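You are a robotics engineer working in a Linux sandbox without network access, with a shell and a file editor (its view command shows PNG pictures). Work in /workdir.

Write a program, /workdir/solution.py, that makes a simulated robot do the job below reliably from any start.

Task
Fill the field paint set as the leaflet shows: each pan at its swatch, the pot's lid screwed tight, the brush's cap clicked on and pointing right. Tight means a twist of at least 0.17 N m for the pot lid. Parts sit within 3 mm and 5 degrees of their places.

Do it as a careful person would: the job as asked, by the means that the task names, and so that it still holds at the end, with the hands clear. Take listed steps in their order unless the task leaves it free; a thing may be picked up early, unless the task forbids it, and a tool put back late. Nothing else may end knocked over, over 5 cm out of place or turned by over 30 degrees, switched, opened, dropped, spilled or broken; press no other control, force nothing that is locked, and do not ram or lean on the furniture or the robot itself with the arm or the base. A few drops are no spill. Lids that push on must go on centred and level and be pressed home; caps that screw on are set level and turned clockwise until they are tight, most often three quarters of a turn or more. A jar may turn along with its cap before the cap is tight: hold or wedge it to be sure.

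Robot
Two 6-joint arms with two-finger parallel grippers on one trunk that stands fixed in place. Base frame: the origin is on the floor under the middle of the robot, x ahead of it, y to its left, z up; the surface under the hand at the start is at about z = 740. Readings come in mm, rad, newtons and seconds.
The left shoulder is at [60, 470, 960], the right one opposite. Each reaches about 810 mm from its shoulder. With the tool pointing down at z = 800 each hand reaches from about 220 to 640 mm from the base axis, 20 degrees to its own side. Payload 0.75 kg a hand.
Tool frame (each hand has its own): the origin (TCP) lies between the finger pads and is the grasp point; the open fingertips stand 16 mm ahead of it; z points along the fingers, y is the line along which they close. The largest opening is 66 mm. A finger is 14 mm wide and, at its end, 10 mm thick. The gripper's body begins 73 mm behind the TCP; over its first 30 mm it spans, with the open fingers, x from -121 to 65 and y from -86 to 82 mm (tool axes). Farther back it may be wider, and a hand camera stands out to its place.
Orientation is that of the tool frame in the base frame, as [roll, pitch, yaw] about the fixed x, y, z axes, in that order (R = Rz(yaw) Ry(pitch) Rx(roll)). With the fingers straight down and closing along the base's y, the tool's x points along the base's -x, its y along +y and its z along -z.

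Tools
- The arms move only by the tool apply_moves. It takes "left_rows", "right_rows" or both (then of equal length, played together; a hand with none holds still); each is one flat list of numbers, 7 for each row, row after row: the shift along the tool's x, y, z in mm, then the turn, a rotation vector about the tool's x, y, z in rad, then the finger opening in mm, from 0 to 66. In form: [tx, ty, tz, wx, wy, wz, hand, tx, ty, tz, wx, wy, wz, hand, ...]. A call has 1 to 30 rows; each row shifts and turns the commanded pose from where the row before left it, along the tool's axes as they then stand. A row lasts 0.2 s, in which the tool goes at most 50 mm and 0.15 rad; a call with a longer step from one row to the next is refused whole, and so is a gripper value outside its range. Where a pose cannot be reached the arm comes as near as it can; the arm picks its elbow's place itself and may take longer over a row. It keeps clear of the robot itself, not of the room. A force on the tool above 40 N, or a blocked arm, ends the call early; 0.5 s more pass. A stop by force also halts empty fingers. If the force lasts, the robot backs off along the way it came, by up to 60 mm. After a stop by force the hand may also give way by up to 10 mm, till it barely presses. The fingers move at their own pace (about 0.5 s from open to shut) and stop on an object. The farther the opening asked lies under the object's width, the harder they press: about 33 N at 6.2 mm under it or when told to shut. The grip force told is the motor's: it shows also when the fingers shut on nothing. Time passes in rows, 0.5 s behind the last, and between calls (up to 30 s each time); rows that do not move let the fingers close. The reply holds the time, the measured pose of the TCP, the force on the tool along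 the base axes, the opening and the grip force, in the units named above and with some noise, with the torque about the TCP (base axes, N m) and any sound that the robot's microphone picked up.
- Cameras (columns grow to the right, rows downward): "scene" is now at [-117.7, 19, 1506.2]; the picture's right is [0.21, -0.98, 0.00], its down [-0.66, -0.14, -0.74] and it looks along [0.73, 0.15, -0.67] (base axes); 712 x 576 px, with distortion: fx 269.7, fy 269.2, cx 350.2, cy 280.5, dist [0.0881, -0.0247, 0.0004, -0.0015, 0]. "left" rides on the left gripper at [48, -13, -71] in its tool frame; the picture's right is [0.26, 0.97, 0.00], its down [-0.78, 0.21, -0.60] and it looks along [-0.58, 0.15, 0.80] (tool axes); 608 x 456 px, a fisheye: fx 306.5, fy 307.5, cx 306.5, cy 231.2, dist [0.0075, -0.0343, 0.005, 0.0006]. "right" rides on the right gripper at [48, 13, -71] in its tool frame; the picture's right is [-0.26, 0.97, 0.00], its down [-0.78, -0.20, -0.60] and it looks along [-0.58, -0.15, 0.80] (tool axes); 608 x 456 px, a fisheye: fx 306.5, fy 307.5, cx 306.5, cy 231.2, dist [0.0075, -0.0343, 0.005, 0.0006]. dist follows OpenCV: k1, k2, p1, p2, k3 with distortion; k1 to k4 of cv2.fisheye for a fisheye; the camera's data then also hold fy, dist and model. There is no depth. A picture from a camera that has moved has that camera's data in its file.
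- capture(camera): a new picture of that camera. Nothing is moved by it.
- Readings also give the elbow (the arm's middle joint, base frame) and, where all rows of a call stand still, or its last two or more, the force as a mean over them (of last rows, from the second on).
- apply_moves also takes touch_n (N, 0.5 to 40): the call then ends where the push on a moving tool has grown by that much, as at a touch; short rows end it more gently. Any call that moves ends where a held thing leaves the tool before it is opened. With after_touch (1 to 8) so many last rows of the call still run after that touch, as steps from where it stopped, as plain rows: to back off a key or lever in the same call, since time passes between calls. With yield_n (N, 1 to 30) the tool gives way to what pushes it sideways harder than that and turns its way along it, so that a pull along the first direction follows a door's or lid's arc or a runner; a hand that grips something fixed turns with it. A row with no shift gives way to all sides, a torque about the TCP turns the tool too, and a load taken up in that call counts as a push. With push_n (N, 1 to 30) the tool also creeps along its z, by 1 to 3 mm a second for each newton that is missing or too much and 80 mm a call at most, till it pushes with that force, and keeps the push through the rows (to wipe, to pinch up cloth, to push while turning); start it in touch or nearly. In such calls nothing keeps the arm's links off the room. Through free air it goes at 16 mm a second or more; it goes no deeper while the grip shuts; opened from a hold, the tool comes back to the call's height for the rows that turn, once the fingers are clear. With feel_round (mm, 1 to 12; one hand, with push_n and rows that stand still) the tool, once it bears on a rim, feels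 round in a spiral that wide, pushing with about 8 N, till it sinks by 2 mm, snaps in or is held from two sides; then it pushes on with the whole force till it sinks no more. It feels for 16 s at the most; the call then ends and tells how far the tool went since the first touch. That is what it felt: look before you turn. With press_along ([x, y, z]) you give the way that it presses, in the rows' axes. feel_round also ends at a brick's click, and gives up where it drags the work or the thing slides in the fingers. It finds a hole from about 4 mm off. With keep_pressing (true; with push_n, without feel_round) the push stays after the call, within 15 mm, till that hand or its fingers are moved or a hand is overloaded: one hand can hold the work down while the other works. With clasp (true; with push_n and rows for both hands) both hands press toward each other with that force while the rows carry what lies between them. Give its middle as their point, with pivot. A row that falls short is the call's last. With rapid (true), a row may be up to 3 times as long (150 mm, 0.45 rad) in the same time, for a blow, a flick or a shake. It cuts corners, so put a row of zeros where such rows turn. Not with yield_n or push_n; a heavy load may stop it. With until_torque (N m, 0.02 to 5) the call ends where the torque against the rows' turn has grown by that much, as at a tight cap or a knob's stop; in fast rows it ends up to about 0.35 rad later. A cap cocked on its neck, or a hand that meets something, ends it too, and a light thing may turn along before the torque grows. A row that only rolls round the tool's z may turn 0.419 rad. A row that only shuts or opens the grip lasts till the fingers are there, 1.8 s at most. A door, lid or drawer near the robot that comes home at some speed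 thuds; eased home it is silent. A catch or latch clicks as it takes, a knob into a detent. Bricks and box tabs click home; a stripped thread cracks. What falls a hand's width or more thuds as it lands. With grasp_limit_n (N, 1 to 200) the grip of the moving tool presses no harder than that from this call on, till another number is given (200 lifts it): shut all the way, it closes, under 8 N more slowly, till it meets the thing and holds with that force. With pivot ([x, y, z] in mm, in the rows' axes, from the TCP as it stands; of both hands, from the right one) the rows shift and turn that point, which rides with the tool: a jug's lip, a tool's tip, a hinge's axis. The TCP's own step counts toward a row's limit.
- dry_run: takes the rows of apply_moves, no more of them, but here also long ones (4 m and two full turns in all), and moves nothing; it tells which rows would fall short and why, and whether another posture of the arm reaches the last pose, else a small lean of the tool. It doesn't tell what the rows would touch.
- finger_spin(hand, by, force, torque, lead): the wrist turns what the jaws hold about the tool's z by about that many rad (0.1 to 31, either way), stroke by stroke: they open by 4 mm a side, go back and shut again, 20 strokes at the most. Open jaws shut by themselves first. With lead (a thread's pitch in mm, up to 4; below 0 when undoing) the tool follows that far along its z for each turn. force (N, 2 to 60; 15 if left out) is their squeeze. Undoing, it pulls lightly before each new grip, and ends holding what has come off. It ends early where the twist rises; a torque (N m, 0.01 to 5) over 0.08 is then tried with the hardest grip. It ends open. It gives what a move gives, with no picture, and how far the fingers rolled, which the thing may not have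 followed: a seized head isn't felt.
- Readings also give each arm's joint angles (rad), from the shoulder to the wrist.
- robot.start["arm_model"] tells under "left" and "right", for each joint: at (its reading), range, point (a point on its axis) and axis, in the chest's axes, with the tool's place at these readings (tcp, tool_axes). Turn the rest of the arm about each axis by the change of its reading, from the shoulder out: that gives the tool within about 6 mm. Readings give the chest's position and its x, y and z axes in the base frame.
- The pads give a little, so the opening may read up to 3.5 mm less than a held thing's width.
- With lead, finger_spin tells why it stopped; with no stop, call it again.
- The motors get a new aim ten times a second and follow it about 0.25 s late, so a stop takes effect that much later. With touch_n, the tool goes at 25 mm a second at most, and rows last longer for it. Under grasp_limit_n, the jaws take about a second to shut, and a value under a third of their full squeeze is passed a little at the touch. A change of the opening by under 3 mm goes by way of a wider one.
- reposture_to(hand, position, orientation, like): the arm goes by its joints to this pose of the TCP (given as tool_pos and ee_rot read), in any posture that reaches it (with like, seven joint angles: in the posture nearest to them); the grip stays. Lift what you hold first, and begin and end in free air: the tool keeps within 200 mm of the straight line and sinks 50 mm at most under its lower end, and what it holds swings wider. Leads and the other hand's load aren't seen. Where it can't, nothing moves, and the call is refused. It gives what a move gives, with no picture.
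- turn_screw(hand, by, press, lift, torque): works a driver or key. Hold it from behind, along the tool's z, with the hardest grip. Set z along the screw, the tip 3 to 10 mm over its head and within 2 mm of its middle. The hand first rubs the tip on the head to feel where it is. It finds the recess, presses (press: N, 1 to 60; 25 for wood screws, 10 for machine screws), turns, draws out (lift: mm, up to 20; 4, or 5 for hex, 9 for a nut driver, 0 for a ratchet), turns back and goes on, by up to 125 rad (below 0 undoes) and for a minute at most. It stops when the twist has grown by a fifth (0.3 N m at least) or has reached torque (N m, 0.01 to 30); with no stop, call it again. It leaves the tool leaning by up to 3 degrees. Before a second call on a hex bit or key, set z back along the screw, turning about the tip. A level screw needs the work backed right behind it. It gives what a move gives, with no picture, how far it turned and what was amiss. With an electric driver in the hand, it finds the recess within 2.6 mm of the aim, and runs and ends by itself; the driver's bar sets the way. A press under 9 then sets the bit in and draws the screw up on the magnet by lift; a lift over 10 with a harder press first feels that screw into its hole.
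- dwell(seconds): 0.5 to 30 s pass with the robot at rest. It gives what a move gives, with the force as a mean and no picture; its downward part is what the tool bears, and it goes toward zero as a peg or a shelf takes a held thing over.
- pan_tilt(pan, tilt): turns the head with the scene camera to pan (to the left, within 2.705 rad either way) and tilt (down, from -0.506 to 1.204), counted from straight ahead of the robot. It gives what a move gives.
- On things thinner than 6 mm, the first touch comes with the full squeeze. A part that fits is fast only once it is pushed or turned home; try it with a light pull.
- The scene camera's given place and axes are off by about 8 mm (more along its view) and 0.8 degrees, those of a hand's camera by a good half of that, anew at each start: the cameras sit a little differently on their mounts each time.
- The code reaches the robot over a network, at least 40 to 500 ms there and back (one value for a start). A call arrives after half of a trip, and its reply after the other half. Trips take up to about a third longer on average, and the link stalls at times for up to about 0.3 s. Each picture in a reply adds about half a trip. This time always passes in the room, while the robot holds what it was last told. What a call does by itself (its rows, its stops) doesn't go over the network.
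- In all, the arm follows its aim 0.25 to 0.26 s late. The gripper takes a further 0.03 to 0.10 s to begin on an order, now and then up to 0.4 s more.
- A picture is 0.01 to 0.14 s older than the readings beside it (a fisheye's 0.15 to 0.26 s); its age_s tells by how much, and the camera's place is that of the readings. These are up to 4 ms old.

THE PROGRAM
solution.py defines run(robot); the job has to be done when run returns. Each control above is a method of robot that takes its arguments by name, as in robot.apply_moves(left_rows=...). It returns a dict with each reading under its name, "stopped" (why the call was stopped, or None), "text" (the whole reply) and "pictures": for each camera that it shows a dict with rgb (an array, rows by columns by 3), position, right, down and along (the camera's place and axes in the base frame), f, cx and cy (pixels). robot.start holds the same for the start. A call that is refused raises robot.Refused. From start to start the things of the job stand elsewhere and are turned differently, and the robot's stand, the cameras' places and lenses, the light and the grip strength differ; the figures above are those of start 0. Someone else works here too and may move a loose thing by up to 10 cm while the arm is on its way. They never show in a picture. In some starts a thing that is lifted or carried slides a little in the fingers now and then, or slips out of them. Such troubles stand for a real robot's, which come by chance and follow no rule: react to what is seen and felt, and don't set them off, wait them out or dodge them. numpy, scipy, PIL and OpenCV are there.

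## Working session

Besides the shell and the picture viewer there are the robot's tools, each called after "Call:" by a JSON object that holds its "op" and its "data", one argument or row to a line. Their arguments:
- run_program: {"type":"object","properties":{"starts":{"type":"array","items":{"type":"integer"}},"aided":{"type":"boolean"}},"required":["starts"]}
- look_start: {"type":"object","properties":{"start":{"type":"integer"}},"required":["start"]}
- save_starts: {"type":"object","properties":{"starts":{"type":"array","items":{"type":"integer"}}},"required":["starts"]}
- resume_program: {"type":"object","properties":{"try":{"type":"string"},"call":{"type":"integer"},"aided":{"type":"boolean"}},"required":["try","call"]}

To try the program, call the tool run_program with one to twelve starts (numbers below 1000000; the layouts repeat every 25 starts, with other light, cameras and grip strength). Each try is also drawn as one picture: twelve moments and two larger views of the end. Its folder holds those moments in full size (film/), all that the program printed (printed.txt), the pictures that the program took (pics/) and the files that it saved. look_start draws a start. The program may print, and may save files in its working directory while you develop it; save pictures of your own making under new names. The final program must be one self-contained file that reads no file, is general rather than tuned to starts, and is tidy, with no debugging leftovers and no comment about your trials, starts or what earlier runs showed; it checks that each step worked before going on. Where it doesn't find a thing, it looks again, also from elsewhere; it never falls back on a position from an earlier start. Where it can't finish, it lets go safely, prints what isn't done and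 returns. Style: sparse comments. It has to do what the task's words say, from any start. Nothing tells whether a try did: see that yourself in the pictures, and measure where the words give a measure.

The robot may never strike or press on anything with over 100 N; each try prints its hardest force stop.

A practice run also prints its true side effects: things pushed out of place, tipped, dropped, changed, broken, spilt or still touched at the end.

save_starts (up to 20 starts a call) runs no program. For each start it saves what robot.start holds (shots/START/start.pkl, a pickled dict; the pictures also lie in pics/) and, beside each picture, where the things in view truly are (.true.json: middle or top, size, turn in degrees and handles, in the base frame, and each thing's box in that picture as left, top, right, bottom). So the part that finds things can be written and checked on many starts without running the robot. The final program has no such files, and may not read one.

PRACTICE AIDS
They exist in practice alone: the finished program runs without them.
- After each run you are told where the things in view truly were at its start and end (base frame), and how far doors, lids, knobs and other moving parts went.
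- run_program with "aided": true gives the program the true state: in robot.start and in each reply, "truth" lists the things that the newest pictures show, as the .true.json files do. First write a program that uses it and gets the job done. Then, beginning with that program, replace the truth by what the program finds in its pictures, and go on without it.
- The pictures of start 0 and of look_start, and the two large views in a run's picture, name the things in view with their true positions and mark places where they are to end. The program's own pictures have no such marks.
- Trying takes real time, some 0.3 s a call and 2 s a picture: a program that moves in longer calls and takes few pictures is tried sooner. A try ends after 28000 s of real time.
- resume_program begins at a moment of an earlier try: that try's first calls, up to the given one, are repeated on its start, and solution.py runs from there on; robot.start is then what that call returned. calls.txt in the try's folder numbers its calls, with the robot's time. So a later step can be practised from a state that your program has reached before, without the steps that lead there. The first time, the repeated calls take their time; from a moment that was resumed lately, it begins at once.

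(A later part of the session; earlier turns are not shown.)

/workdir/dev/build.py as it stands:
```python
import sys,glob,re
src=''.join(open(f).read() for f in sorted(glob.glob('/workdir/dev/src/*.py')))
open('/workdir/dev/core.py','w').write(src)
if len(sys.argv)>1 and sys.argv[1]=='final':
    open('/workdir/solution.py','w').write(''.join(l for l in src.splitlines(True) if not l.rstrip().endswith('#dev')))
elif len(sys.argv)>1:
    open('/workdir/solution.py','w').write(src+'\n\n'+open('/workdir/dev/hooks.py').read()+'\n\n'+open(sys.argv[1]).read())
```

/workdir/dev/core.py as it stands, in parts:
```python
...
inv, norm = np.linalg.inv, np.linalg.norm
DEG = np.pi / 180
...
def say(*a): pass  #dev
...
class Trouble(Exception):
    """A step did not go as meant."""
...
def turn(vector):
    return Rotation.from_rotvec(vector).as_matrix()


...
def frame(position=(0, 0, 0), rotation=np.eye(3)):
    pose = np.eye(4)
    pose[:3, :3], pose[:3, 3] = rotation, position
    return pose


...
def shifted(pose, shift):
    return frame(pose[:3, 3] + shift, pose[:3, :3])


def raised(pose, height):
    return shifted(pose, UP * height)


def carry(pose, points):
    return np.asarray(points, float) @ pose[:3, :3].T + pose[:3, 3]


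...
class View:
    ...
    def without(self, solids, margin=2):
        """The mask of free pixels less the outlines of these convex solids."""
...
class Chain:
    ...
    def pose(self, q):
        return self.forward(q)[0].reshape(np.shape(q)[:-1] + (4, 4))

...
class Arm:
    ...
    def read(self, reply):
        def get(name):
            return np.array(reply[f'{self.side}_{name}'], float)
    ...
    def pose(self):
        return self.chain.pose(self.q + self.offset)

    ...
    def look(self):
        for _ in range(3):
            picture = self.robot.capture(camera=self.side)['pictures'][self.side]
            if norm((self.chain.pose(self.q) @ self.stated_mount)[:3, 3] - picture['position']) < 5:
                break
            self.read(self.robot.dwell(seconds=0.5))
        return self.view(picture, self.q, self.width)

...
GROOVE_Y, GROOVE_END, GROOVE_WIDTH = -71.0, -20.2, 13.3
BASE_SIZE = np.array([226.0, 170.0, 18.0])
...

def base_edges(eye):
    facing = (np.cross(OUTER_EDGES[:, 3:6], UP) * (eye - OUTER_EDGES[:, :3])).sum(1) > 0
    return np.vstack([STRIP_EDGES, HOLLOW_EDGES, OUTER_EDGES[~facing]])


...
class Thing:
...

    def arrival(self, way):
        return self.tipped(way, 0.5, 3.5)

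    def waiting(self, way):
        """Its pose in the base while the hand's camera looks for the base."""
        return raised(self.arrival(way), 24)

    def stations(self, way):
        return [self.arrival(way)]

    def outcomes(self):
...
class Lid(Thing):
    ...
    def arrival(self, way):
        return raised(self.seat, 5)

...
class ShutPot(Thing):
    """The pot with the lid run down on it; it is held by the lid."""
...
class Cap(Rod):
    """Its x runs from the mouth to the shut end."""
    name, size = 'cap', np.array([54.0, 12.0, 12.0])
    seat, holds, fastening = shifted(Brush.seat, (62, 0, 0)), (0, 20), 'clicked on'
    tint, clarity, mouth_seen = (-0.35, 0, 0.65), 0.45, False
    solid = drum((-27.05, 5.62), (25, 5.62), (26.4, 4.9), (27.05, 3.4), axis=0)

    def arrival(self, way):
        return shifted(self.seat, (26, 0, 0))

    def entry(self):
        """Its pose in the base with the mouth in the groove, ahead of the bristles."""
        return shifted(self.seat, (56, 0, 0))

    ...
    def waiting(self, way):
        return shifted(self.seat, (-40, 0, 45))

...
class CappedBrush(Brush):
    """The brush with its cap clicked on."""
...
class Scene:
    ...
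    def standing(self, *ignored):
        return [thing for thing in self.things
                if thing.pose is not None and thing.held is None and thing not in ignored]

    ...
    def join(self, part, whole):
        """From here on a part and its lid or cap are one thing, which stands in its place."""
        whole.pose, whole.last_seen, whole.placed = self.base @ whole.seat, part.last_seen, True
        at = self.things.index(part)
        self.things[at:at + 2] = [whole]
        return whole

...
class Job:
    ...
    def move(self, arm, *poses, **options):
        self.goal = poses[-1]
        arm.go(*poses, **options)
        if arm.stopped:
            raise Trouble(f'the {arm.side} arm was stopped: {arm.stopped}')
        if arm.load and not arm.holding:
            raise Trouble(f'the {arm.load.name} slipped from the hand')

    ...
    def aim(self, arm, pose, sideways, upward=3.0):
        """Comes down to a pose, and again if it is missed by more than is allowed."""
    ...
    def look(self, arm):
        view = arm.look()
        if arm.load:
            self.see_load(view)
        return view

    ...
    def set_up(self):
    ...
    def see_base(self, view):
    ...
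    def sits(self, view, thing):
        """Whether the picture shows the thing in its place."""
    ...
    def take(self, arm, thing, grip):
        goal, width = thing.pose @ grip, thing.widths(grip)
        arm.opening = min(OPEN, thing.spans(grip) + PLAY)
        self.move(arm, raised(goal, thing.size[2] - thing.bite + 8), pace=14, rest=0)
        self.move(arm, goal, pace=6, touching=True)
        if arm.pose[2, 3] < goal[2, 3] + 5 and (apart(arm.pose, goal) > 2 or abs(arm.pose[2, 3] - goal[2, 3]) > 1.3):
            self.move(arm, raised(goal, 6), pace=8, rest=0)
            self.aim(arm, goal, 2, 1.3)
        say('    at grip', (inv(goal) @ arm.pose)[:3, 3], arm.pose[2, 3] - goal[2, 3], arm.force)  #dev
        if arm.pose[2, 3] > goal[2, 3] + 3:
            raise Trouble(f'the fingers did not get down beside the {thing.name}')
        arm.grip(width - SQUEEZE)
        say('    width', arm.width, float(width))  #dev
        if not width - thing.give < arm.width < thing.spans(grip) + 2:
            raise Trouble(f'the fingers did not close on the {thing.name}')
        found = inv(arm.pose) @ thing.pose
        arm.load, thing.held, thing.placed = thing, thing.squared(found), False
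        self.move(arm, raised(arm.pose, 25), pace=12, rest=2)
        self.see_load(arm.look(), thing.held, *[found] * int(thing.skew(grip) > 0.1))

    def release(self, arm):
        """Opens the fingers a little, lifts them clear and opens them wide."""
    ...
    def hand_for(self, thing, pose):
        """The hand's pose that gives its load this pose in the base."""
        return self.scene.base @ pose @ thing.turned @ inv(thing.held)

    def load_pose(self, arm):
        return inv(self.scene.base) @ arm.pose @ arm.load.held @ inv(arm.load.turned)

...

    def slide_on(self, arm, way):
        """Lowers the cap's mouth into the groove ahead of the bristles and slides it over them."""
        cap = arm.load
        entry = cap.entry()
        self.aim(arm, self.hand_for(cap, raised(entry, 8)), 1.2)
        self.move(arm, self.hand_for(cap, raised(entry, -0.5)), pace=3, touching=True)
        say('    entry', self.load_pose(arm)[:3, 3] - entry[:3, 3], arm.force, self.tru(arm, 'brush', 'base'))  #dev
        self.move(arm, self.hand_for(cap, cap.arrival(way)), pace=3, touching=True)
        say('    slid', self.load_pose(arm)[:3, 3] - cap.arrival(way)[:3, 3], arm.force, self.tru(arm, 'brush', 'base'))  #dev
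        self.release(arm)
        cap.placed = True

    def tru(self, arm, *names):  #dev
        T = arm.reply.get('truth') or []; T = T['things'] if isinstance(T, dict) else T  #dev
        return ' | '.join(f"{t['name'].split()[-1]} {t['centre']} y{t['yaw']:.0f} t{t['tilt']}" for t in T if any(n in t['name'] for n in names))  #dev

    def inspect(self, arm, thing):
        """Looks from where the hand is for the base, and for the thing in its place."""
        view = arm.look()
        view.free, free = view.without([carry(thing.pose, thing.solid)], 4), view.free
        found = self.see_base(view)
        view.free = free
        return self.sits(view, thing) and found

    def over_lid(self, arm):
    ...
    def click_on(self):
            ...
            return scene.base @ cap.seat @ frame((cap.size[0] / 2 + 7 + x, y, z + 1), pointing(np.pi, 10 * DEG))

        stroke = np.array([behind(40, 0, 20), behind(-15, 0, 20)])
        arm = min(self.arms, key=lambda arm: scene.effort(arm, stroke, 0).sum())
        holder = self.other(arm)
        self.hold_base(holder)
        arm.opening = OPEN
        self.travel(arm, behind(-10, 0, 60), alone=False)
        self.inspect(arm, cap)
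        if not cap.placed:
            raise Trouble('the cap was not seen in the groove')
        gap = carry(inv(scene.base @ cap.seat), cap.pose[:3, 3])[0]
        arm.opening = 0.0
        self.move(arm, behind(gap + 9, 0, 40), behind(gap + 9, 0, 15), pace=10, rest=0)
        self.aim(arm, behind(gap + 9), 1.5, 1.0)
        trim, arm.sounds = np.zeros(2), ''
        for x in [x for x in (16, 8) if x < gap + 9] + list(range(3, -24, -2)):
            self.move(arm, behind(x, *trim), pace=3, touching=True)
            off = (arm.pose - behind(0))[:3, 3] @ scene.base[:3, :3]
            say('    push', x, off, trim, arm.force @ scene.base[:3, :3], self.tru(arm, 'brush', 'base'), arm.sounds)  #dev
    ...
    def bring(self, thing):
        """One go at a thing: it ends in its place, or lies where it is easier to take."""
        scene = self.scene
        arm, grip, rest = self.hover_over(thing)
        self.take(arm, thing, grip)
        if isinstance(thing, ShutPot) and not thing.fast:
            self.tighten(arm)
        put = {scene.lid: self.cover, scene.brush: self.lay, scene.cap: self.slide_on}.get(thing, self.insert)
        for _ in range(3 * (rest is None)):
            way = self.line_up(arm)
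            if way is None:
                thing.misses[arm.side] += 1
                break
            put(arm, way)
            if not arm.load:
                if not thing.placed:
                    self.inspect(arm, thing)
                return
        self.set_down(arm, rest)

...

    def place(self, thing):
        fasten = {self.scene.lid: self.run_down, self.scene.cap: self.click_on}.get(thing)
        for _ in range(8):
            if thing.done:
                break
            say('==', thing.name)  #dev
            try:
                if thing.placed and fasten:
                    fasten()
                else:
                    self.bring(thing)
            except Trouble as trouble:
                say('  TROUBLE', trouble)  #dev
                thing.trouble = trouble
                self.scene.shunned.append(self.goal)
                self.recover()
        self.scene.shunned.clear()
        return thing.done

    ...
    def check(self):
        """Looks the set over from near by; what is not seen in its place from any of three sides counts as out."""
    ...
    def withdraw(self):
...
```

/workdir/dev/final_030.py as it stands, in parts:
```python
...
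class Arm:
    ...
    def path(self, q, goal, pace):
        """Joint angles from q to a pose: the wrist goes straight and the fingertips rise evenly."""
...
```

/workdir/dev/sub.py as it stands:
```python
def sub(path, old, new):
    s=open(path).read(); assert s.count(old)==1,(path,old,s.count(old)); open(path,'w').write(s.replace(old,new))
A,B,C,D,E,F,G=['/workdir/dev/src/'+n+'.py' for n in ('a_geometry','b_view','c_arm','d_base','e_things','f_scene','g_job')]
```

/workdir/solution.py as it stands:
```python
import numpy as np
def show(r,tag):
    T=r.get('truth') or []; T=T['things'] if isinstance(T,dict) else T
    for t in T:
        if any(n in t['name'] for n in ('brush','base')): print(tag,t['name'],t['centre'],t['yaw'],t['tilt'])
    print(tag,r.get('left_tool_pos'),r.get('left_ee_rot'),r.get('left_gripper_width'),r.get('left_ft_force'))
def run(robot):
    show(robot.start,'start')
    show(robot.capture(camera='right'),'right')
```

```bash
cd /workdir/runs/031_start220; cp /workdir/dev/final_030.py /workdir/solution.py; python3 - <<'EOF'
import glob,os
from PIL import Image, ImageDraw
P='/workdir/runs/031_start220/pics/'
fs=sorted(glob.glob(P+'*.png'),key=lambda f:int(os.path.basename(f).split('_')[0]))
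fs=[f for f in fs if int(os.path.basename(f).split('_')[0])>=659][:30]
W,H=304,228
im=Image.new('RGB',(W*6,H*5))
for i,f in enumerate(fs):
    t=Image.open(f).convert('RGB').resize((W,H)); ImageDraw.Draw(t).text((4,4),os.path.basename(f),fill=(255,255,0)); im.paste(t,(i%6*W,i//6*H))
im.save('/workdir/dev/m220c.png')
EOF
cd /workdir/runs; for d in 026* 028*; do echo "$d $(grep -h 'plan cap' $d/log.txt | tail -1 | awk '{print $5,$8}') | $(grep -h ' entry' $d/log.txt | tail -1 | sed 's/.*entry//; s/\[[^]]*\] base/base/' | cut -c1-170)"; echo "                      $(grep -h ' slid' $d/log.txt | tail -1 | sed 's/.*slid//; s/\[[^]]*\] base/base/' | cut -c1-170)"; done
```

```text
026_start101 left 24.00 |  [-0.15 -0.7   1.13] base [384.0, 0.0, 760.0] y-91 t0 | brush [313.0, -40.0, 770.0] y179 t90 | cap [311.0, -131.0, 769.0] y178 t92
                       [ 1.74 -1.02  2.12] base [384.0, 0.0, 760.0] y-91 t0 | brush [313.0, -40.0, 770.0] y179 t90 | cap [311.0, -104.0, 770.0] y178 t92
026_start102 right 24.00 |  [ 0.4   0.17 -0.2 ] base [391.0, -60.0, 760.0] y-91 t0 | brush [319.0, -101.0, 770.0] y179 t90 | cap [318.0, -191.0, 770.0] y179 t91
                       [ 1.1   0.65 -0.11] base [391.0, -60.0, 760.0] y-91 t0 | brush [320.0, -97.0, 771.0] y180 t89 | cap [319.0, -162.0, 771.0] y178 t94
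026_start105 left 8.00 |  [ 1.63 -1.23  1.02] base [387.0, 64.0, 760.0] y-89 t0 | brush [318.0, 19.0, 770.0] y-178 t90 | cap [321.0, -73.0, 770.0] y-178 t90
                       [ 1.52 -1.21  0.34] base [387.0, 64.0, 760.0] y-89 t0 | brush [318.0, 19.0, 770.0] y-178 t90 | cap [320.0, -43.0, 770.0] y-179 t92
026_start106 left 24.00 |  [ 0.67 -0.12  0.59] base [382.0, 0.0, 760.0] y-88 t0 | brush [313.0, -41.0, 770.0] y-178 t90 | cap [317.0, -137.0, 769.0] y-178 t92
                       [ 1.   -0.52  1.6 ] base [382.0, 0.0, 760.0] y-88 t0 | brush [313.0, -40.0, 770.0] y-178 t90 | cap [316.0, -107.0, 771.0] y-179 t94
026_start107 left 24.00 |  [ 1.56 -0.46  0.13] base [365.0, 4.0, 760.0] y-89 t0 | brush [295.0, -38.0, 770.0] y-180 t90 | cap [295.0, -131.0, 769.0] y179 t92
                       [ 1.93 -0.4   0.72] base [365.0, 5.0, 760.0] y-90 t0 | brush [294.0, -33.0, 772.0] y-180 t88 | cap [295.0, -102.0, 771.0] y178 t97
026_start109 right 24.00 |  [-0.3  -0.72  0.17] base [342.0, -65.0, 760.0] y-88 t0 | brush [273.0, -107.0, 770.0] y-178 t90 | cap [276.0, -199.0, 770.0] y-178 t91
                       [ 0.77 -0.29  0.12] base [342.0, -65.0, 760.0] y-88 t0 | brush [273.0, -107.0, 770.0] y-178 t90 | cap [275.0, -171.0, 770.0] y-179 t92
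026_start110 left 31.00 |  [3.66 0.14 2.48] base [385.0, -23.0, 760.0] y-89 t0 | brush [315.0, -67.0, 770.0] y-179 t90 | cap [318.0, -161.0, 771.0] y-178 t89
                       [ 1.78 -0.43  1.23] base [385.0, -23.0, 760.0] y-89 t0 | brush [315.0, -67.0, 770.0] y-179 t90 | cap [317.0, -129.0, 770.0] y-179 t90
026_start111 left 24.00 |  [3.98 0.68 4.37] base [385.0, -6.0, 760.0] y-90 t0 | brush [313.0, -45.0, 770.0] y-180 t90 | cap [316.0, -143.0, 773.0] y-179 t89
                       [ 1.9  -0.31  2.04] base [385.0, -6.0, 760.0] y-90 t0 | brush [313.0, -45.0, 770.0] y-180 t90 | cap [315.0, -111.0, 770.0] y-180 t90
026_start112 right 16.00 |  [-0.27  0.3  -1.18] base [341.0, -51.0, 760.0] y-88 t0 | brush [271.0, -93.0, 770.0] y-178 t90 | cap [274.0, -185.0, 770.0] y-178 t93
                       [ 0.58 -0.   -0.92] base [341.0, -51.0, 760.0] y-88 t0 | brush [272.0, -91.0, 771.0] y-177 t89 | cap [274.0, -156.0, 771.0] y-179 t96
026_start114 left 16.00 |  [-0.08 -0.35  0.86] base [370.0, 11.0, 760.0] y-91 t0 | brush [298.0, -29.0, 770.0] y178 t90 | cap [297.0, -119.0, 770.0] y178 t90
                       [ 0.65 -0.9   0.94] base [370.0, 11.0, 760.0] y-91 t0 | brush [298.0, -29.0, 770.0] y178 t90 | cap [297.0, -90.0, 770.0] y177 t91
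026_start115 left 31.00 |  [0.47 0.24 1.1 ] base [393.0, -26.0, 760.0] y-92 t0 | brush [320.0, -66.0, 770.0] y178 t90 | cap [318.0, -157.0, 770.0] y178 t91
                       [ 1.3  -1.17  0.83] base [393.0, -26.0, 760.0] y-92 t0 | brush [320.0, -61.0, 770.0] y178 t89 | cap [318.0, -128.0, 771.0] y176 t94
026_start117 left 24.00 |  [2.48 0.94 3.96] base [387.0, -5.0, 760.0] y-87 t0 | brush [318.0, -49.0, 770.0] y-177 t90 | cap [324.0, -144.0, 772.0] y-177 t89
                       [ 0.36 -0.08  1.5 ] base [387.0, -5.0, 760.0] y-87 t0 | brush [318.0, -49.0, 770.0] y-177 t90 | cap [322.0, -112.0, 770.0] y-177 t90
028_start100 left 0.00 |  [3.52 0.31 2.33] base [391.0, 89.0, 760.0] y-95 t0 | brush [317.0, 55.0, 770.0] y175 t90 | cap [310.0, -41.0, 771.0] y175 t89
                       [1.47 0.36 0.46] base [391.0, 89.0, 760.0] y-95 t0 | brush [317.0, 55.0, 770.0] y175 t90 | cap [313.0, -9.0, 770.0] y174 t92
028_start103 left 24.00 |  [-0.31  0.15  0.25] base [384.0, -18.0, 760.0] y-92 t0 | brush [311.0, -59.0, 770.0] y178 t90 | cap [309.0, -148.0, 770.0] y178 t91
                       [1.28 0.37 0.27] base [384.0, -18.0, 760.0] y-92 t0 | brush [311.0, -53.0, 770.0] y179 t90 | cap [310.0, -119.0, 771.0] y177 t94
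028_start104 left 8.00 |  [-0.16 -1.3   2.44] base [350.0, -98.0, 760.0] y95 t0 | brush [417.0, -51.0, 770.0] y5 t90 | cap [411.0, 39.0, 772.0] y4 t91
                       [1.03 0.26 0.43] base [350.0, -98.0, 760.0] y95 t0 | brush [418.0, -54.0, 770.0] y5 t90 | cap [412.0, 11.0, 770.0] y4 t91
028_start108 right 24.00 |  [ 1.07 -0.16 -0.94] base [344.0, -52.0, 760.0] y-86 t0 | brush [276.0, -99.0, 770.0] y-176 t90 | cap [282.0, -189.0, 769.0] y-178 t92
                       [ 2.23  0.11 -1.03] base [344.0, -52.0, 760.0] y-86 t0 | brush [276.0, -94.0, 772.0] y-175 t88 | cap [280.0, -161.0, 771.0] y-179 t98
028_start113 right 24.00 |  [ 0.91 -0.54 -0.81] base [339.0, -50.0, 760.0] y-88 t0 | brush [268.0, -94.0, 770.0] y-178 t90 | cap [271.0, -184.0, 769.0] y-179 t92
                       [ 1.45  0.44 -0.45] base [339.0, -50.0, 760.0] y-88 t0 | brush [269.0, -89.0, 770.0] y-177 t89 | cap [271.0, -155.0, 771.0] y-180 t95
028_start116 left 24.00 |  [ 0.54 -0.28  1.33] base [386.0, -5.0, 760.0] y-90 t0 | brush [316.0, -46.0, 770.0] y-180 t90 | cap [316.0, -140.0, 770.0] y-180 t90
                       [ 1.14 -0.75  0.87] base [386.0, -5.0, 760.0] y-90 t0 | brush [316.0, -46.0, 770.0] y-180 t90 | cap [316.0, -111.0, 770.0] y180 t91
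028_start118 left 24.00 |  [1.72 0.61 2.06] base [387.0, -4.0, 760.0] y-93 t0 | brush [315.0, -41.0, 770.0] y178 t90 | cap [311.0, -136.0, 770.0] y177 t91
                       [2.22 0.09 2.14] base [387.0, -4.0, 760.0] y-93 t0 | brush [315.0, -41.0, 770.0] y177 t90 | cap [311.0, -106.0, 770.0] y177 t90
028_start119 right 16.00 |  [ 0.01 -0.67 -0.04] base [344.0, -48.0, 760.0] y-88 t0 | brush [274.0, -91.0, 770.0] y-179 t90 | cap [277.0, -182.0, 770.0] y-179 t91
                       [ 2.31  0.42 -0.61] base [344.0, -48.0, 760.0] y-88 t0 | brush [275.0, -88.0, 770.0] y-178 t90 | cap [277.0, -154.0, 770.0] y-180 t94
028_start120 left 16.00 |  [-0.47 -0.12  0.24] base [341.0, 36.0, 760.0] y-88 t0 | brush [271.0, -7.0, 770.0] y-178 t90 | cap [275.0, -98.0, 770.0] y-179 t90
                       [0.08 0.04 0.21] base [341.0, 36.0, 760.0] y-88 t0 | brush [271.0, -7.0, 770.0] y-178 t90 | cap [274.0, -69.0, 770.0] y-179 t91
028_start121 right 31.00 |  [-1.32  0.   -0.05] base [373.0, -41.0, 760.0] y-89 t0 | brush [302.0, -85.0, 770.0] y-179 t90 | cap [305.0, -174.0, 770.0] y-179 t90
                       [ 0.09  0.2  -0.46] base [373.0, -41.0, 760.0] y-89 t0 | brush [303.0, -85.0, 770.0] y-179 t90 | cap [304.0, -145.0, 770.0] y-180 t92
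028_start122 left 24.00 |  [0.59 0.5  1.88] base [385.0, -5.0, 760.0] y-89 t0 | brush [316.0, -47.0, 770.0] y-179 t90 | cap [317.0, -139.0, 770.0] y-179 t91
                       [ 1.74 -0.66  1.99] base [385.0, -5.0, 760.0] y-89 t0 | brush [315.0, -43.0, 770.0] y-180 t90 | cap [316.0, -110.0, 770.0] y179 t92
028_start123 right 0.00 |  [ 0.37 -0.13  0.16] base [381.0, -23.0, 760.0] y-87 t0 | brush [313.0, -69.0, 770.0] y-176 t90 | cap [319.0, -158.0, 770.0] y-177 t90
                       [1.55 0.15 0.38] base [381.0, -23.0, 760.0] y-87 t0 | brush [313.0, -69.0, 770.0] y-176 t90 | cap [317.0, -130.0, 770.0] y-177 t90
```

View /workdir/dev/m220c.png

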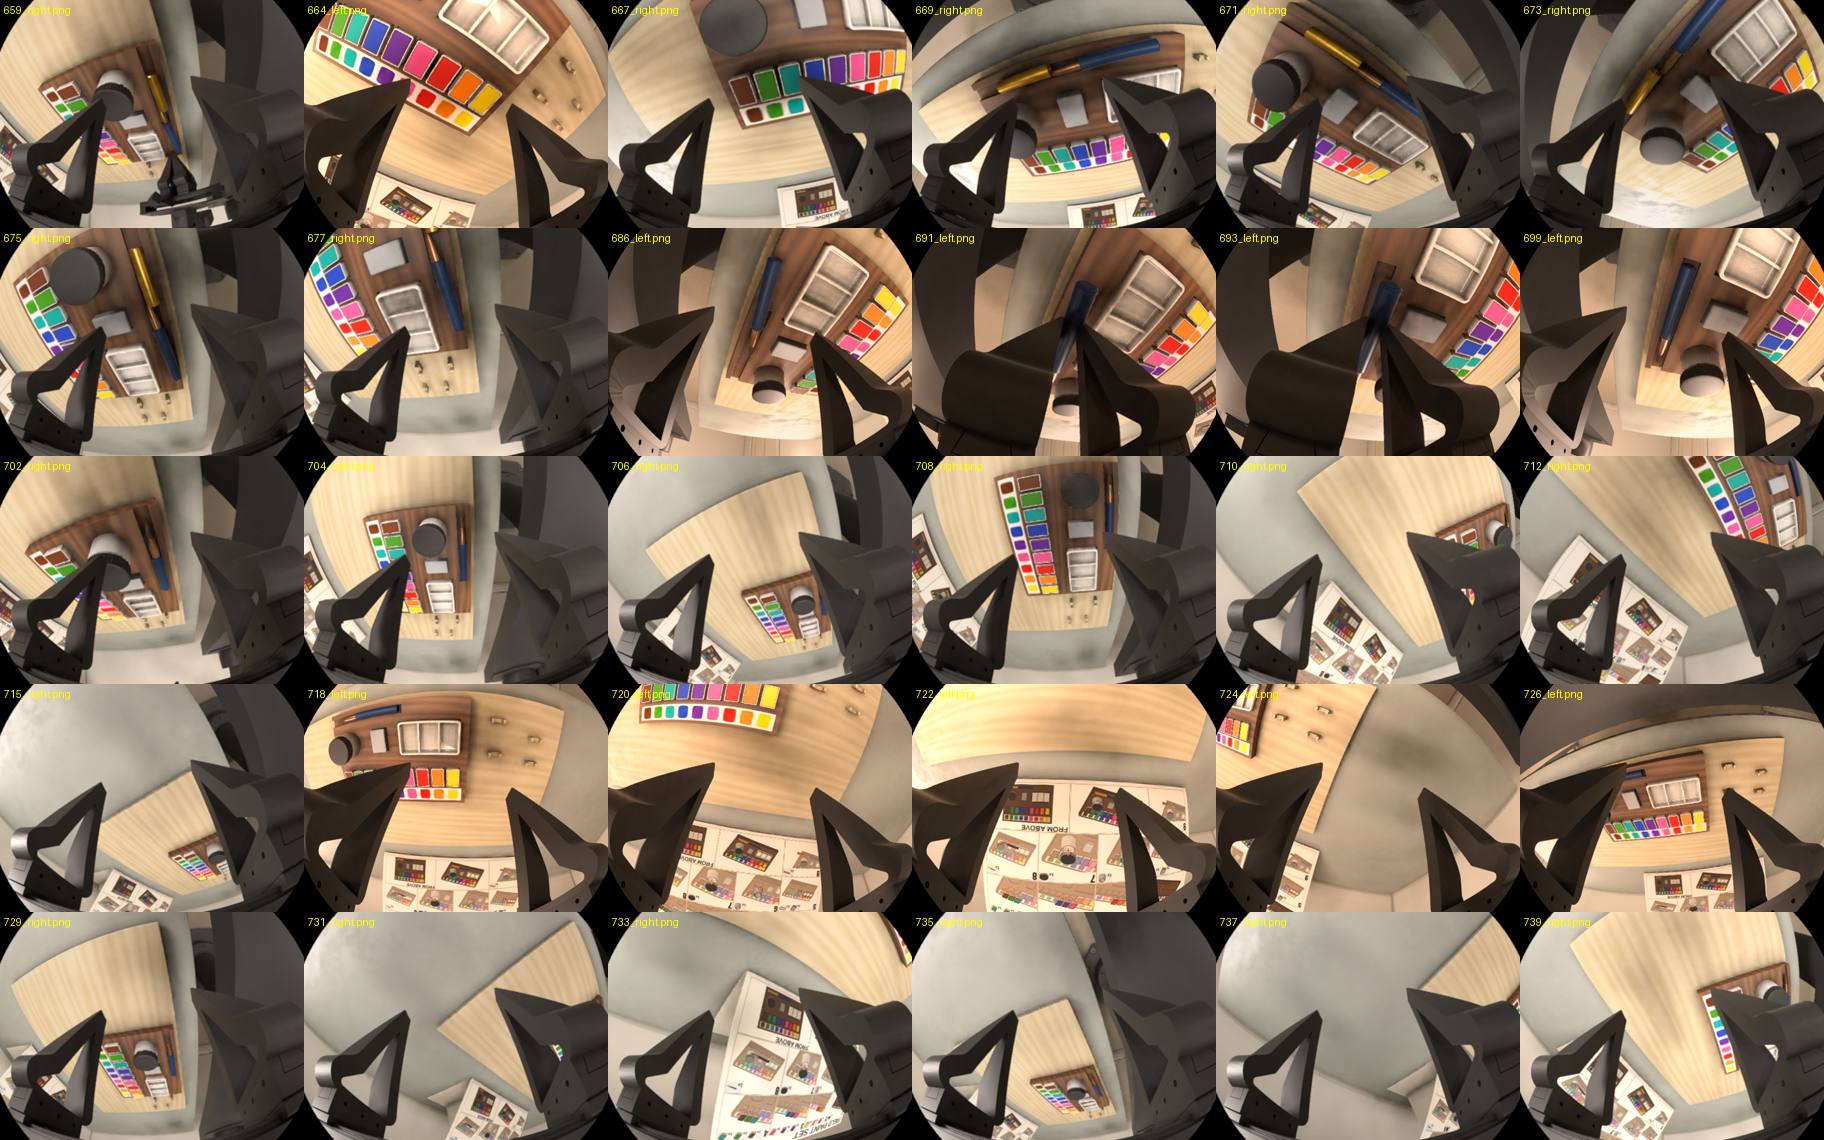

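```bash
cd /workdir/dev; cp -r src src_030; cat > e1.py <<'EOF'
from sub import *
sub(E,'''    def arrival(self, way):
        return shifted(self.seat, (26, 0, 0))

    def entry(self):
        """Its pose in the base with the mouth in the groove, ahead of the bristles."""
        return shifted(self.seat, (56, 0, 0))

    def stations(self, way):
        return [self.arrival(way), self.entry(), self.waiting(way)]
''','''    def dipped(self, gap):
        """Its pose in the base, gap short of its place, with the mouth in the groove and the shut end raised."""
        return self.seat @ frame(self.mouth + (gap, 0, -0.5), turn((0, -5 * DEG, 0))) @ frame(-self.mouth)

    def stations(self, way):
        return [self.dipped(self.slide[0]), self.dipped(self.slide[-1]), self.waiting(way)]
''')
sub(E,'''    tint, clarity, mouth_seen = (-0.35, 0, 0.65), 0.45, False
''','''    mouth, slide = np.array([-27.0, 0, 0]), (56, 56, 50, 42, 34, 26)
    tint, clarity, mouth_seen = (-0.35, 0, 0.65), 0.45, False
''')
s=open(G).read()
a=s.index('    def slide_on(self'); b=s.index('    def tru(self')
s=s[:a]+'''    def slide_on(self, arm, way):
        """Dips the cap's mouth into the groove ahead of the bristles and slides it over them."""
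        cap, trim = arm.load, np.zeros(3)
        self.aim(arm, self.hand_for(cap, raised(cap.dipped(cap.slide[0]), 8)), 1.2)
        for gap in cap.slide:
            self.move(arm, self.hand_for(cap, shifted(cap.dipped(gap), trim)), pace=3, touching=True)
            miss = carry(self.load_pose(arm) - cap.dipped(gap), cap.mouth)
            say('    slide', gap, miss, trim, self.tru(arm, 'brush', 'base'))  #dev
            trim = np.clip(trim - miss * (0, 0.6, 0.7), -4, 4)
        self.release(arm)
        say('    slid', self.tru(arm, 'brush', 'base'))  #dev
        cap.placed = True

'''+s[b:]
open(G,'w').write(s)
sub(D,'''def base_edges(eye):
''','''def in_groove(base, pose):
    x, y, _ = carry(inv(base), pose[:3, 3])
    return GROOVE_END < x < BASE_SIZE[0] / 2 + 10 and abs(y - GROOVE_Y) < GROOVE_WIDTH


def base_edges(eye):
''')
sub(G,'''        self.move(arm, raised(arm.pose, 25), pace=12, rest=2)
''','''        if thing is self.scene.cap and in_groove(self.scene.base, thing.pose):
            self.move(arm, shifted(arm.pose, self.scene.base[:3, :3] @ (32, 0, 1)), pace=4, touching=True)
        self.move(arm, raised(arm.pose, 25), pace=12, rest=2)
''')
sub(G,'''        """Looks from where the hand is for the base, and for the thing in its place."""
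        view = arm.look()
        view.free, free = view.without([carry(thing.pose, thing.solid)], 4), view.free
        found = self.see_base(view)
        view.free = free
        return self.sits(view, thing) and found
''','''        """Looks from where the hand is for the base, and for the things in their places."""
        view = arm.look()
        view.free, free = view.without([carry(thing.pose, thing.solid) for thing in things], 4), view.free
        found = self.see_base(view)
        view.free = free
        return all([self.sits(view, thing) for thing in things]) and found
''')
sub(G,'def inspect(self, arm, thing):','def inspect(self, arm, *things):')
sub(G,'''        self.inspect(arm, cap)
        if not cap.placed:
            raise Trouble('the cap was not seen in the groove')
''','''        self.inspect(arm, scene.brush, cap)
        if not (scene.brush.placed and cap.placed):
            raise Trouble('the cap was not seen in line with the brush')
''')
sub(G,'''        for _ in range(3 * (rest is None)):
''','''        for _ in range(3 * (rest is None and (thing is not scene.cap or scene.brush.placed))):
''')
sub(G,'''    def place(self, thing):
        fasten = {self.scene.lid: self.run_down, self.scene.cap: self.click_on}.get(thing)
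        for _ in range(8):
''','''    def work_on(self, thing):
        """The next step toward a thing's place; a brush that has left its own is first freed of the cap."""
        scene = self.scene
        fasten = {scene.lid: self.run_down, scene.cap: self.click_on}.get(thing)
        if thing in (scene.brush, scene.cap) and not scene.brush.placed:
            capped = scene.cap in scene.standing() and in_groove(scene.base, scene.cap.pose)
            self.bring(scene.cap if capped else scene.brush)
        elif thing.placed and fasten:
            fasten()
        else:
            self.bring(thing)

    def place(self, thing):
        for _ in range(8):
''')
sub(G,'''                if thing.placed and fasten:
                    fasten()
                else:
                    self.bring(thing)
''','''                self.work_on(thing)
''')
EOF
python3 e1.py; cat > x15.py <<'EOF'
_seek=Job.seek
def seek(self,thing,n=[0]):
    n[0]+=1
    if n[0]>5: raise RuntimeError('too many seeks')
    _seek(self,thing)
Job.seek=seek
@logged
def run(robot):
    job=Job(robot); s=job.scene
    job.set_up()
    s.fixtures.append((s.base@ShutPot().seat@frame((0,0,1)),np.array([44.5,44.5,42]),True))
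    if job.place(s.brush) and job.place(s.cap):
        s.brush=s.join(s.brush,CappedBrush()); job.check(); print('ok',s.brush.done)
    job.withdraw()
EOF
python3 build.py x15.py; python3 -c "import ast;ast.parse(open('/workdir/solution.py').read())"; grep -n "entry()" src/*.py
```

```text
(no output)
```

Call:
{"op": "run_program", "data": {
  "starts": [220,245,107,108,111,104],
  "aided": true
}}

```text
start 220: the program ran to its end; ended at 480 s after 191 calls; force stops 0; side effects: none; picture: runs/034_start220/film.png
truly, at the start (base frame, mm): paint set base middle [342.0, 22.0, 760.0], turned -89.0 degrees; yellow full pan middle [536.0, 50.0, 757.0], turned -80.0 degrees; orange full pan middle [461.0, -42.0, 757.0], turned -155.0 degrees; red full pan middle [536.0, 102.0, 757.0], turned -103.0 degrees; pink full pan middle [522.0, -120.0, 757.0], turned 63.0 degrees; purple full pan middle [454.0, 20.0, 757.0], turned 23.0 degrees; blue full pan middle [538.0, -54.0, 757.0], turned -103.0 degrees; teal full pan middle [471.0, 128.0, 757.0], turned -80.0 degrees; green full pan middle [537.0, -2.0, 757.0], turned -85.0 degrees; brown full pan middle [471.0, 76.0, 757.0], turned -85.0 degrees; mixing plate middle [417.0, 289.0, 758.0], turned 143.0 degrees; grey eraser middle [419.0, -265.0, 755.0], turned -26.0 degrees; water pot middle [323.0, -146.0, 771.0], turned 14.0 degrees; pocket brush middle [328.0, 181.0, 765.0], turned -89.0 degrees; pot lid middle [414.0, -141.0, 757.0], turned -83.0 degrees; brush cap middle [321.0, 246.0, 765.0], turned -89.0 degrees
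truly, at the end (base frame, mm): paint set base middle [359.0, 6.0, 760.0], turned -91.0 degrees; yellow full pan middle [537.0, 50.0, 757.0], turned -80.0 degrees; orange full pan middle [462.0, -42.0, 757.0], turned -155.0 degrees; red full pan middle [536.0, 102.0, 757.0], turned -103.0 degrees; pink full pan middle [523.0, -121.0, 757.0], turned 63.0 degrees; purple full pan middle [459.0, 18.0, 757.0], turned 21.0 degrees; blue full pan middle [538.0, -54.0, 757.0], turned -103.0 degrees; teal full pan middle [471.0, 127.0, 757.0], turned -80.0 degrees; green full pan middle [537.0, -2.0, 757.0], turned -85.0 degrees; brown full pan middle [471.0, 75.0, 757.0], turned -85.0 degrees; mixing plate middle [417.0, 288.0, 758.0], turned 143.0 degrees; grey eraser middle [420.0, -266.0, 755.0], turned -26.0 degrees; water pot middle [296.0, -207.0, 771.0], turned 16.0 degrees; pocket brush middle [287.0, -27.0, 771.0], turned -176.0 degrees; pot lid middle [414.0, -142.0, 757.0], turned -83.0 degrees; brush cap middle [285.0, -87.0, 772.0], turned -179.0 degrees

start 245: the program ran to its end; ended at 414 s after 155 calls; force stops 1, the hardest at 40 N; side effects: none; picture: runs/034_start245/film.png
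truly, at the start (base frame, mm): paint set base middle [342.0, 22.0, 760.0], turned -89.0 degrees; yellow full pan middle [536.0, 50.0, 757.0], turned -80.0 degrees; orange full pan middle [461.0, -42.0, 757.0], turned -155.0 degrees; red full pan middle [536.0, 102.0, 757.0], turned -103.0 degrees; pink full pan middle [522.0, -120.0, 757.0], turned 63.0 degrees; purple full pan middle [454.0, 20.0, 757.0], turned 23.0 degrees; blue full pan middle [538.0, -54.0, 757.0], turned -103.0 degrees; teal full pan middle [471.0, 128.0, 757.0], turned -80.0 degrees; green full pan middle [537.0, -2.0, 757.0], turned -85.0 degrees; brown full pan middle [471.0, 76.0, 757.0], turned -85.0 degrees; mixing plate middle [417.0, 289.0, 758.0], turned 143.0 degrees; grey eraser middle [419.0, -265.0, 755.0], turned -26.0 degrees; water pot middle [323.0, -146.0, 771.0], turned 14.0 degrees; pocket brush middle [328.0, 181.0, 765.0], turned -89.0 degrees; pot lid middle [414.0, -141.0, 757.0], turned -83.0 degrees; brush cap middle [321.0, 246.0, 765.0], turned -89.0 degrees
truly, at the end (base frame, mm): paint set base middle [341.0, 23.0, 760.0], turned -89.0 degrees; yellow full pan middle [537.0, 50.0, 757.0], turned -80.0 degrees; orange full pan middle [462.0, -42.0, 757.0], turned -155.0 degrees; red full pan middle [536.0, 102.0, 757.0], turned -103.0 degrees; pink full pan middle [522.0, -120.0, 757.0], turned 63.0 degrees; purple full pan middle [454.0, 20.0, 757.0], turned 23.0 degrees; blue full pan middle [538.0, -54.0, 757.0], turned -103.0 degrees; teal full pan middle [471.0, 127.0, 757.0], turned -80.0 degrees; green full pan middle [537.0, -2.0, 757.0], turned -85.0 degrees; brown full pan middle [471.0, 75.0, 757.0], turned -85.0 degrees; mixing plate middle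 [417.0, 289.0, 758.0], turned 143.0 degrees; grey eraser middle [419.0, -265.0, 755.0], turned -26.0 degrees; water pot middle [282.0, -209.0, 771.0], turned 9.0 degrees; pocket brush middle [271.0, -16.0, 770.0], turned -179.0 degrees; pot lid middle [414.0, -141.0, 757.0], turned -83.0 degrees; brush cap middle [272.0, -55.0, 770.0], turned -179.0 degrees
ok True

start 107: the program ran to its end; ended at 283 s after 120 calls; force stops 0; side effects: none; picture: runs/034_start107/film.png
truly, at the start (base frame, mm): paint set base middle [371.0, -6.0, 760.0], turned -89.0 degrees; yellow full pan middle [565.0, 23.0, 757.0], turned -80.0 degrees; orange full pan middle [487.0, -87.0, 757.0], turned 173.0 degrees; red full pan middle [576.0, 82.0, 757.0], turned 168.0 degrees; pink full pan middle [516.0, -153.0, 757.0], turned 24.0 degrees; purple full pan middle [501.0, -4.0, 757.0], turned -103.0 degrees; blue full pan middle [582.0, -110.0, 757.0], turned 57.0 degrees; teal full pan middle [489.0, 94.0, 757.0], turned 148.0 degrees; green full pan middle [566.0, -29.0, 757.0], turned -85.0 degrees; brown full pan middle [500.0, 48.0, 757.0], turned -85.0 degrees; mixing plate middle [538.0, 240.0, 758.0], turned 12.0 degrees; grey eraser middle [557.0, -256.0, 758.0], turned 171.0 degrees; water pot middle [310.0, -183.0, 771.0], turned 129.0 degrees; pocket brush middle [356.0, 153.0, 765.0], turned -89.0 degrees; pot lid middle [437.0, -253.0, 757.0], turned -133.0 degrees; brush cap middle [349.0, 217.0, 765.0], turned -89.0 degrees
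truly, at the end (base frame, mm): paint set base middle [373.0, -4.0, 760.0], turned -88.0 degrees; yellow full pan middle [565.0, 23.0, 757.0], turned -80.0 degrees; orange full pan middle [487.0, -88.0, 757.0], turned 173.0 degrees; red full pan middle [576.0, 82.0, 757.0], turned 168.0 degrees; pink full pan middle [516.0, -153.0, 757.0], turned 24.0 degrees; purple full pan middle [501.0, -4.0, 757.0], turned -103.0 degrees; blue full pan middle [583.0, -110.0, 757.0], turned 57.0 degrees; teal full pan middle [489.0, 93.0, 757.0], turned 148.0 degrees; green full pan middle [566.0, -29.0, 757.0], turned -85.0 degrees; brown full pan middle [500.0, 48.0, 757.0], turned -85.0 degrees; mixing plate middle [538.0, 239.0, 758.0], turned 12.0 degrees; grey eraser middle [557.0, -256.0, 758.0], turned 171.0 degrees; water pot middle [310.0, -188.0, 771.0], turned 131.0 degrees; pocket brush middle [303.0, -44.0, 770.0], turned -178.0 degrees; pot lid middle [437.0, -254.0, 757.0], turned -133.0 degrees; brush cap middle [305.0, -83.0, 770.0], turned -178.0 degrees
ok True

start 108: the program ran to its end; ended at 294 s after 122 calls; force stops 0; side effects: none; picture: runs/034_start108/film.png
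truly, at the start (base frame, mm): paint set base middle [340.0, -60.0, 760.0], turned -90.0 degrees; yellow full pan middle [535.0, -34.0, 757.0], turned -81.0 degrees; orange full pan middle [470.0, -112.0, 757.0], turned -81.0 degrees; red full pan middle [564.0, 18.0, 757.0], turned 141.0 degrees; pink full pan middle [501.0, -156.0, 757.0], turned -65.0 degrees; purple full pan middle [456.0, -53.0, 757.0], turned -25.0 degrees; blue full pan middle [535.0, -219.0, 757.0], turned 91.0 degrees; teal full pan middle [457.0, 51.0, 757.0], turned -41.0 degrees; green full pan middle [551.0, -80.0, 757.0], turned -34.0 degrees; brown full pan middle [470.0, -8.0, 757.0], turned -86.0 degrees; mixing plate middle [434.0, 242.0, 753.0], turned -170.0 degrees; grey eraser middle [369.0, -349.0, 755.0], turned 45.0 degrees; water pot middle [282.0, -253.0, 771.0], turned -8.0 degrees; pocket brush middle [328.0, 99.0, 765.0], turned -90.0 degrees; pot lid middle [441.0, -278.0, 757.0], turned 2.0 degrees; brush cap middle [322.0, 164.0, 765.0], turned -90.0 degrees
truly, at the end (base frame, mm): paint set base middle [340.0, -60.0, 760.0], turned -90.0 degrees; yellow full pan middle [535.0, -34.0, 757.0], turned -81.0 degrees; orange full pan middle [470.0, -112.0, 757.0], turned -81.0 degrees; red full pan middle [564.0, 18.0, 757.0], turned 141.0 degrees; pink full pan middle [501.0, -156.0, 757.0], turned -65.0 degrees; purple full pan middle [456.0, -53.0, 757.0], turned -25.0 degrees; blue full pan middle [535.0, -219.0, 757.0], turned 91.0 degrees; teal full pan middle [457.0, 51.0, 757.0], turned -41.0 degrees; green full pan middle [551.0, -80.0, 757.0], turned -34.0 degrees; brown full pan middle [470.0, -8.0, 757.0], turned -86.0 degrees; mixing plate middle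 [434.0, 242.0, 753.0], turned -170.0 degrees; grey eraser middle [369.0, -350.0, 755.0], turned 45.0 degrees; water pot middle [282.0, -253.0, 771.0], turned -8.0 degrees; pocket brush middle [270.0, -98.0, 770.0], turned -180.0 degrees; pot lid middle [441.0, -278.0, 757.0], turned 2.0 degrees; brush cap middle [270.0, -137.0, 770.0], turned -180.0 degrees
ok True

start 111: the program ran to its end; ended at 301 s after 113 calls; force stops 0; side effects: none; picture: runs/034_start111/film.png
truly, at the start (base frame, mm): paint set base middle [390.0, -10.0, 760.0], turned -90.0 degrees; yellow full pan middle [585.0, 16.0, 757.0], turned -81.0 degrees; orange full pan middle [506.0, -75.0, 757.0], turned -17.0 degrees; red full pan middle [578.0, 116.0, 757.0], turned -71.0 degrees; pink full pan middle [521.0, -165.0, 757.0], turned 31.0 degrees; purple full pan middle [526.0, -20.0, 757.0], turned -47.0 degrees; blue full pan middle [561.0, -106.0, 757.0], turned -70.0 degrees; teal full pan middle [520.0, 94.0, 757.0], turned -81.0 degrees; green full pan middle [585.0, -36.0, 757.0], turned -86.0 degrees; brown full pan middle [513.0, 31.0, 757.0], turned -152.0 degrees; mixing plate middle [335.0, 303.0, 754.0], turned 129.0 degrees; grey eraser middle [302.0, -229.0, 758.0], turned -84.0 degrees; water pot middle [371.0, -194.0, 771.0], turned -93.0 degrees; pocket brush middle [378.0, 149.0, 765.0], turned -90.0 degrees; pot lid middle [434.0, -257.0, 757.0], turned -158.0 degrees; brush cap middle [372.0, 214.0, 765.0], turned -90.0 degrees
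truly, at the end (base frame, mm): paint set base middle [390.0, -10.0, 760.0], turned -90.0 degrees; yellow full pan middle [585.0, 16.0, 757.0], turned -81.0 degrees; orange full pan middle [506.0, -75.0, 757.0], turned -17.0 degrees; red full pan middle [578.0, 116.0, 757.0], turned -71.0 degrees; pink full pan middle [521.0, -165.0, 757.0], turned 31.0 degrees; purple full pan middle [526.0, -20.0, 757.0], turned -47.0 degrees; blue full pan middle [561.0, -106.0, 757.0], turned -70.0 degrees; teal full pan middle [520.0, 94.0, 757.0], turned -81.0 degrees; green full pan middle [585.0, -36.0, 757.0], turned -86.0 degrees; brown full pan middle [513.0, 31.0, 757.0], turned -152.0 degrees; mixing plate middle [335.0, 303.0, 754.0], turned 129.0 degrees; grey eraser middle [302.0, -229.0, 758.0], turned -84.0 degrees; water pot middle [371.0, -194.0, 771.0], turned -93.0 degrees; pocket brush middle [319.0, -48.0, 770.0], turned -180.0 degrees; pot lid middle [434.0, -257.0, 757.0], turned -158.0 degrees; brush cap middle [319.0, -87.0, 770.0], turned -180.0 degrees
ok True

start 104: the program ran to its end; ended at 290 s after 120 calls; force stops 0; side effects: none; picture: runs/034_start104/film.png
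truly, at the start (base frame, mm): paint set base middle [349.0, -88.0, 760.0], turned 94.0 degrees; yellow full pan middle [573.0, -10.0, 757.0], turned -79.0 degrees; orange full pan middle [511.0, -90.0, 757.0], turned -79.0 degrees; red full pan middle [556.0, 91.0, 757.0], turned 83.0 degrees; pink full pan middle [517.0, -214.0, 757.0], turned -70.0 degrees; purple full pan middle [509.0, -38.0, 757.0], turned -102.0 degrees; blue full pan middle [533.0, -144.0, 757.0], turned -72.0 degrees; teal full pan middle [459.0, 98.0, 757.0], turned 79.0 degrees; green full pan middle [575.0, -62.0, 757.0], turned -84.0 degrees; brown full pan middle [508.0, 14.0, 757.0], turned -84.0 degrees; mixing plate middle [418.0, 258.0, 755.0], turned 145.0 degrees; grey eraser middle [575.0, 44.0, 758.0], turned -163.0 degrees; water pot middle [350.0, -279.0, 771.0], turned -38.0 degrees; pocket brush middle [362.0, 117.0, 765.0], turned -88.0 degrees; pot lid middle [451.0, -240.0, 757.0], turned -88.0 degrees; brush cap middle [354.0, 182.0, 765.0], turned -88.0 degrees
truly, at the end (base frame, mm): paint set base middle [349.0, -88.0, 760.0], turned 94.0 degrees; yellow full pan middle [574.0, -10.0, 757.0], turned -79.0 degrees; orange full pan middle [511.0, -90.0, 757.0], turned -79.0 degrees; red full pan middle [556.0, 91.0, 757.0], turned 83.0 degrees; pink full pan middle [517.0, -214.0, 757.0], turned -70.0 degrees; purple full pan middle [510.0, -38.0, 757.0], turned -102.0 degrees; blue full pan middle [533.0, -144.0, 757.0], turned -72.0 degrees; teal full pan middle [459.0, 98.0, 757.0], turned 79.0 degrees; green full pan middle [575.0, -62.0, 757.0], turned -84.0 degrees; brown full pan middle [508.0, 14.0, 757.0], turned -84.0 degrees; mixing plate middle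 [418.0, 259.0, 755.0], turned 145.0 degrees; grey eraser middle [575.0, 44.0, 758.0], turned -163.0 degrees; water pot middle [350.0, -279.0, 771.0], turned -38.0 degrees; pocket brush middle [417.0, -46.0, 770.0], turned 4.0 degrees; pot lid middle [451.0, -240.0, 757.0], turned -88.0 degrees; brush cap middle [415.0, -7.0, 770.0], turned 4.0 degrees
ok True
```

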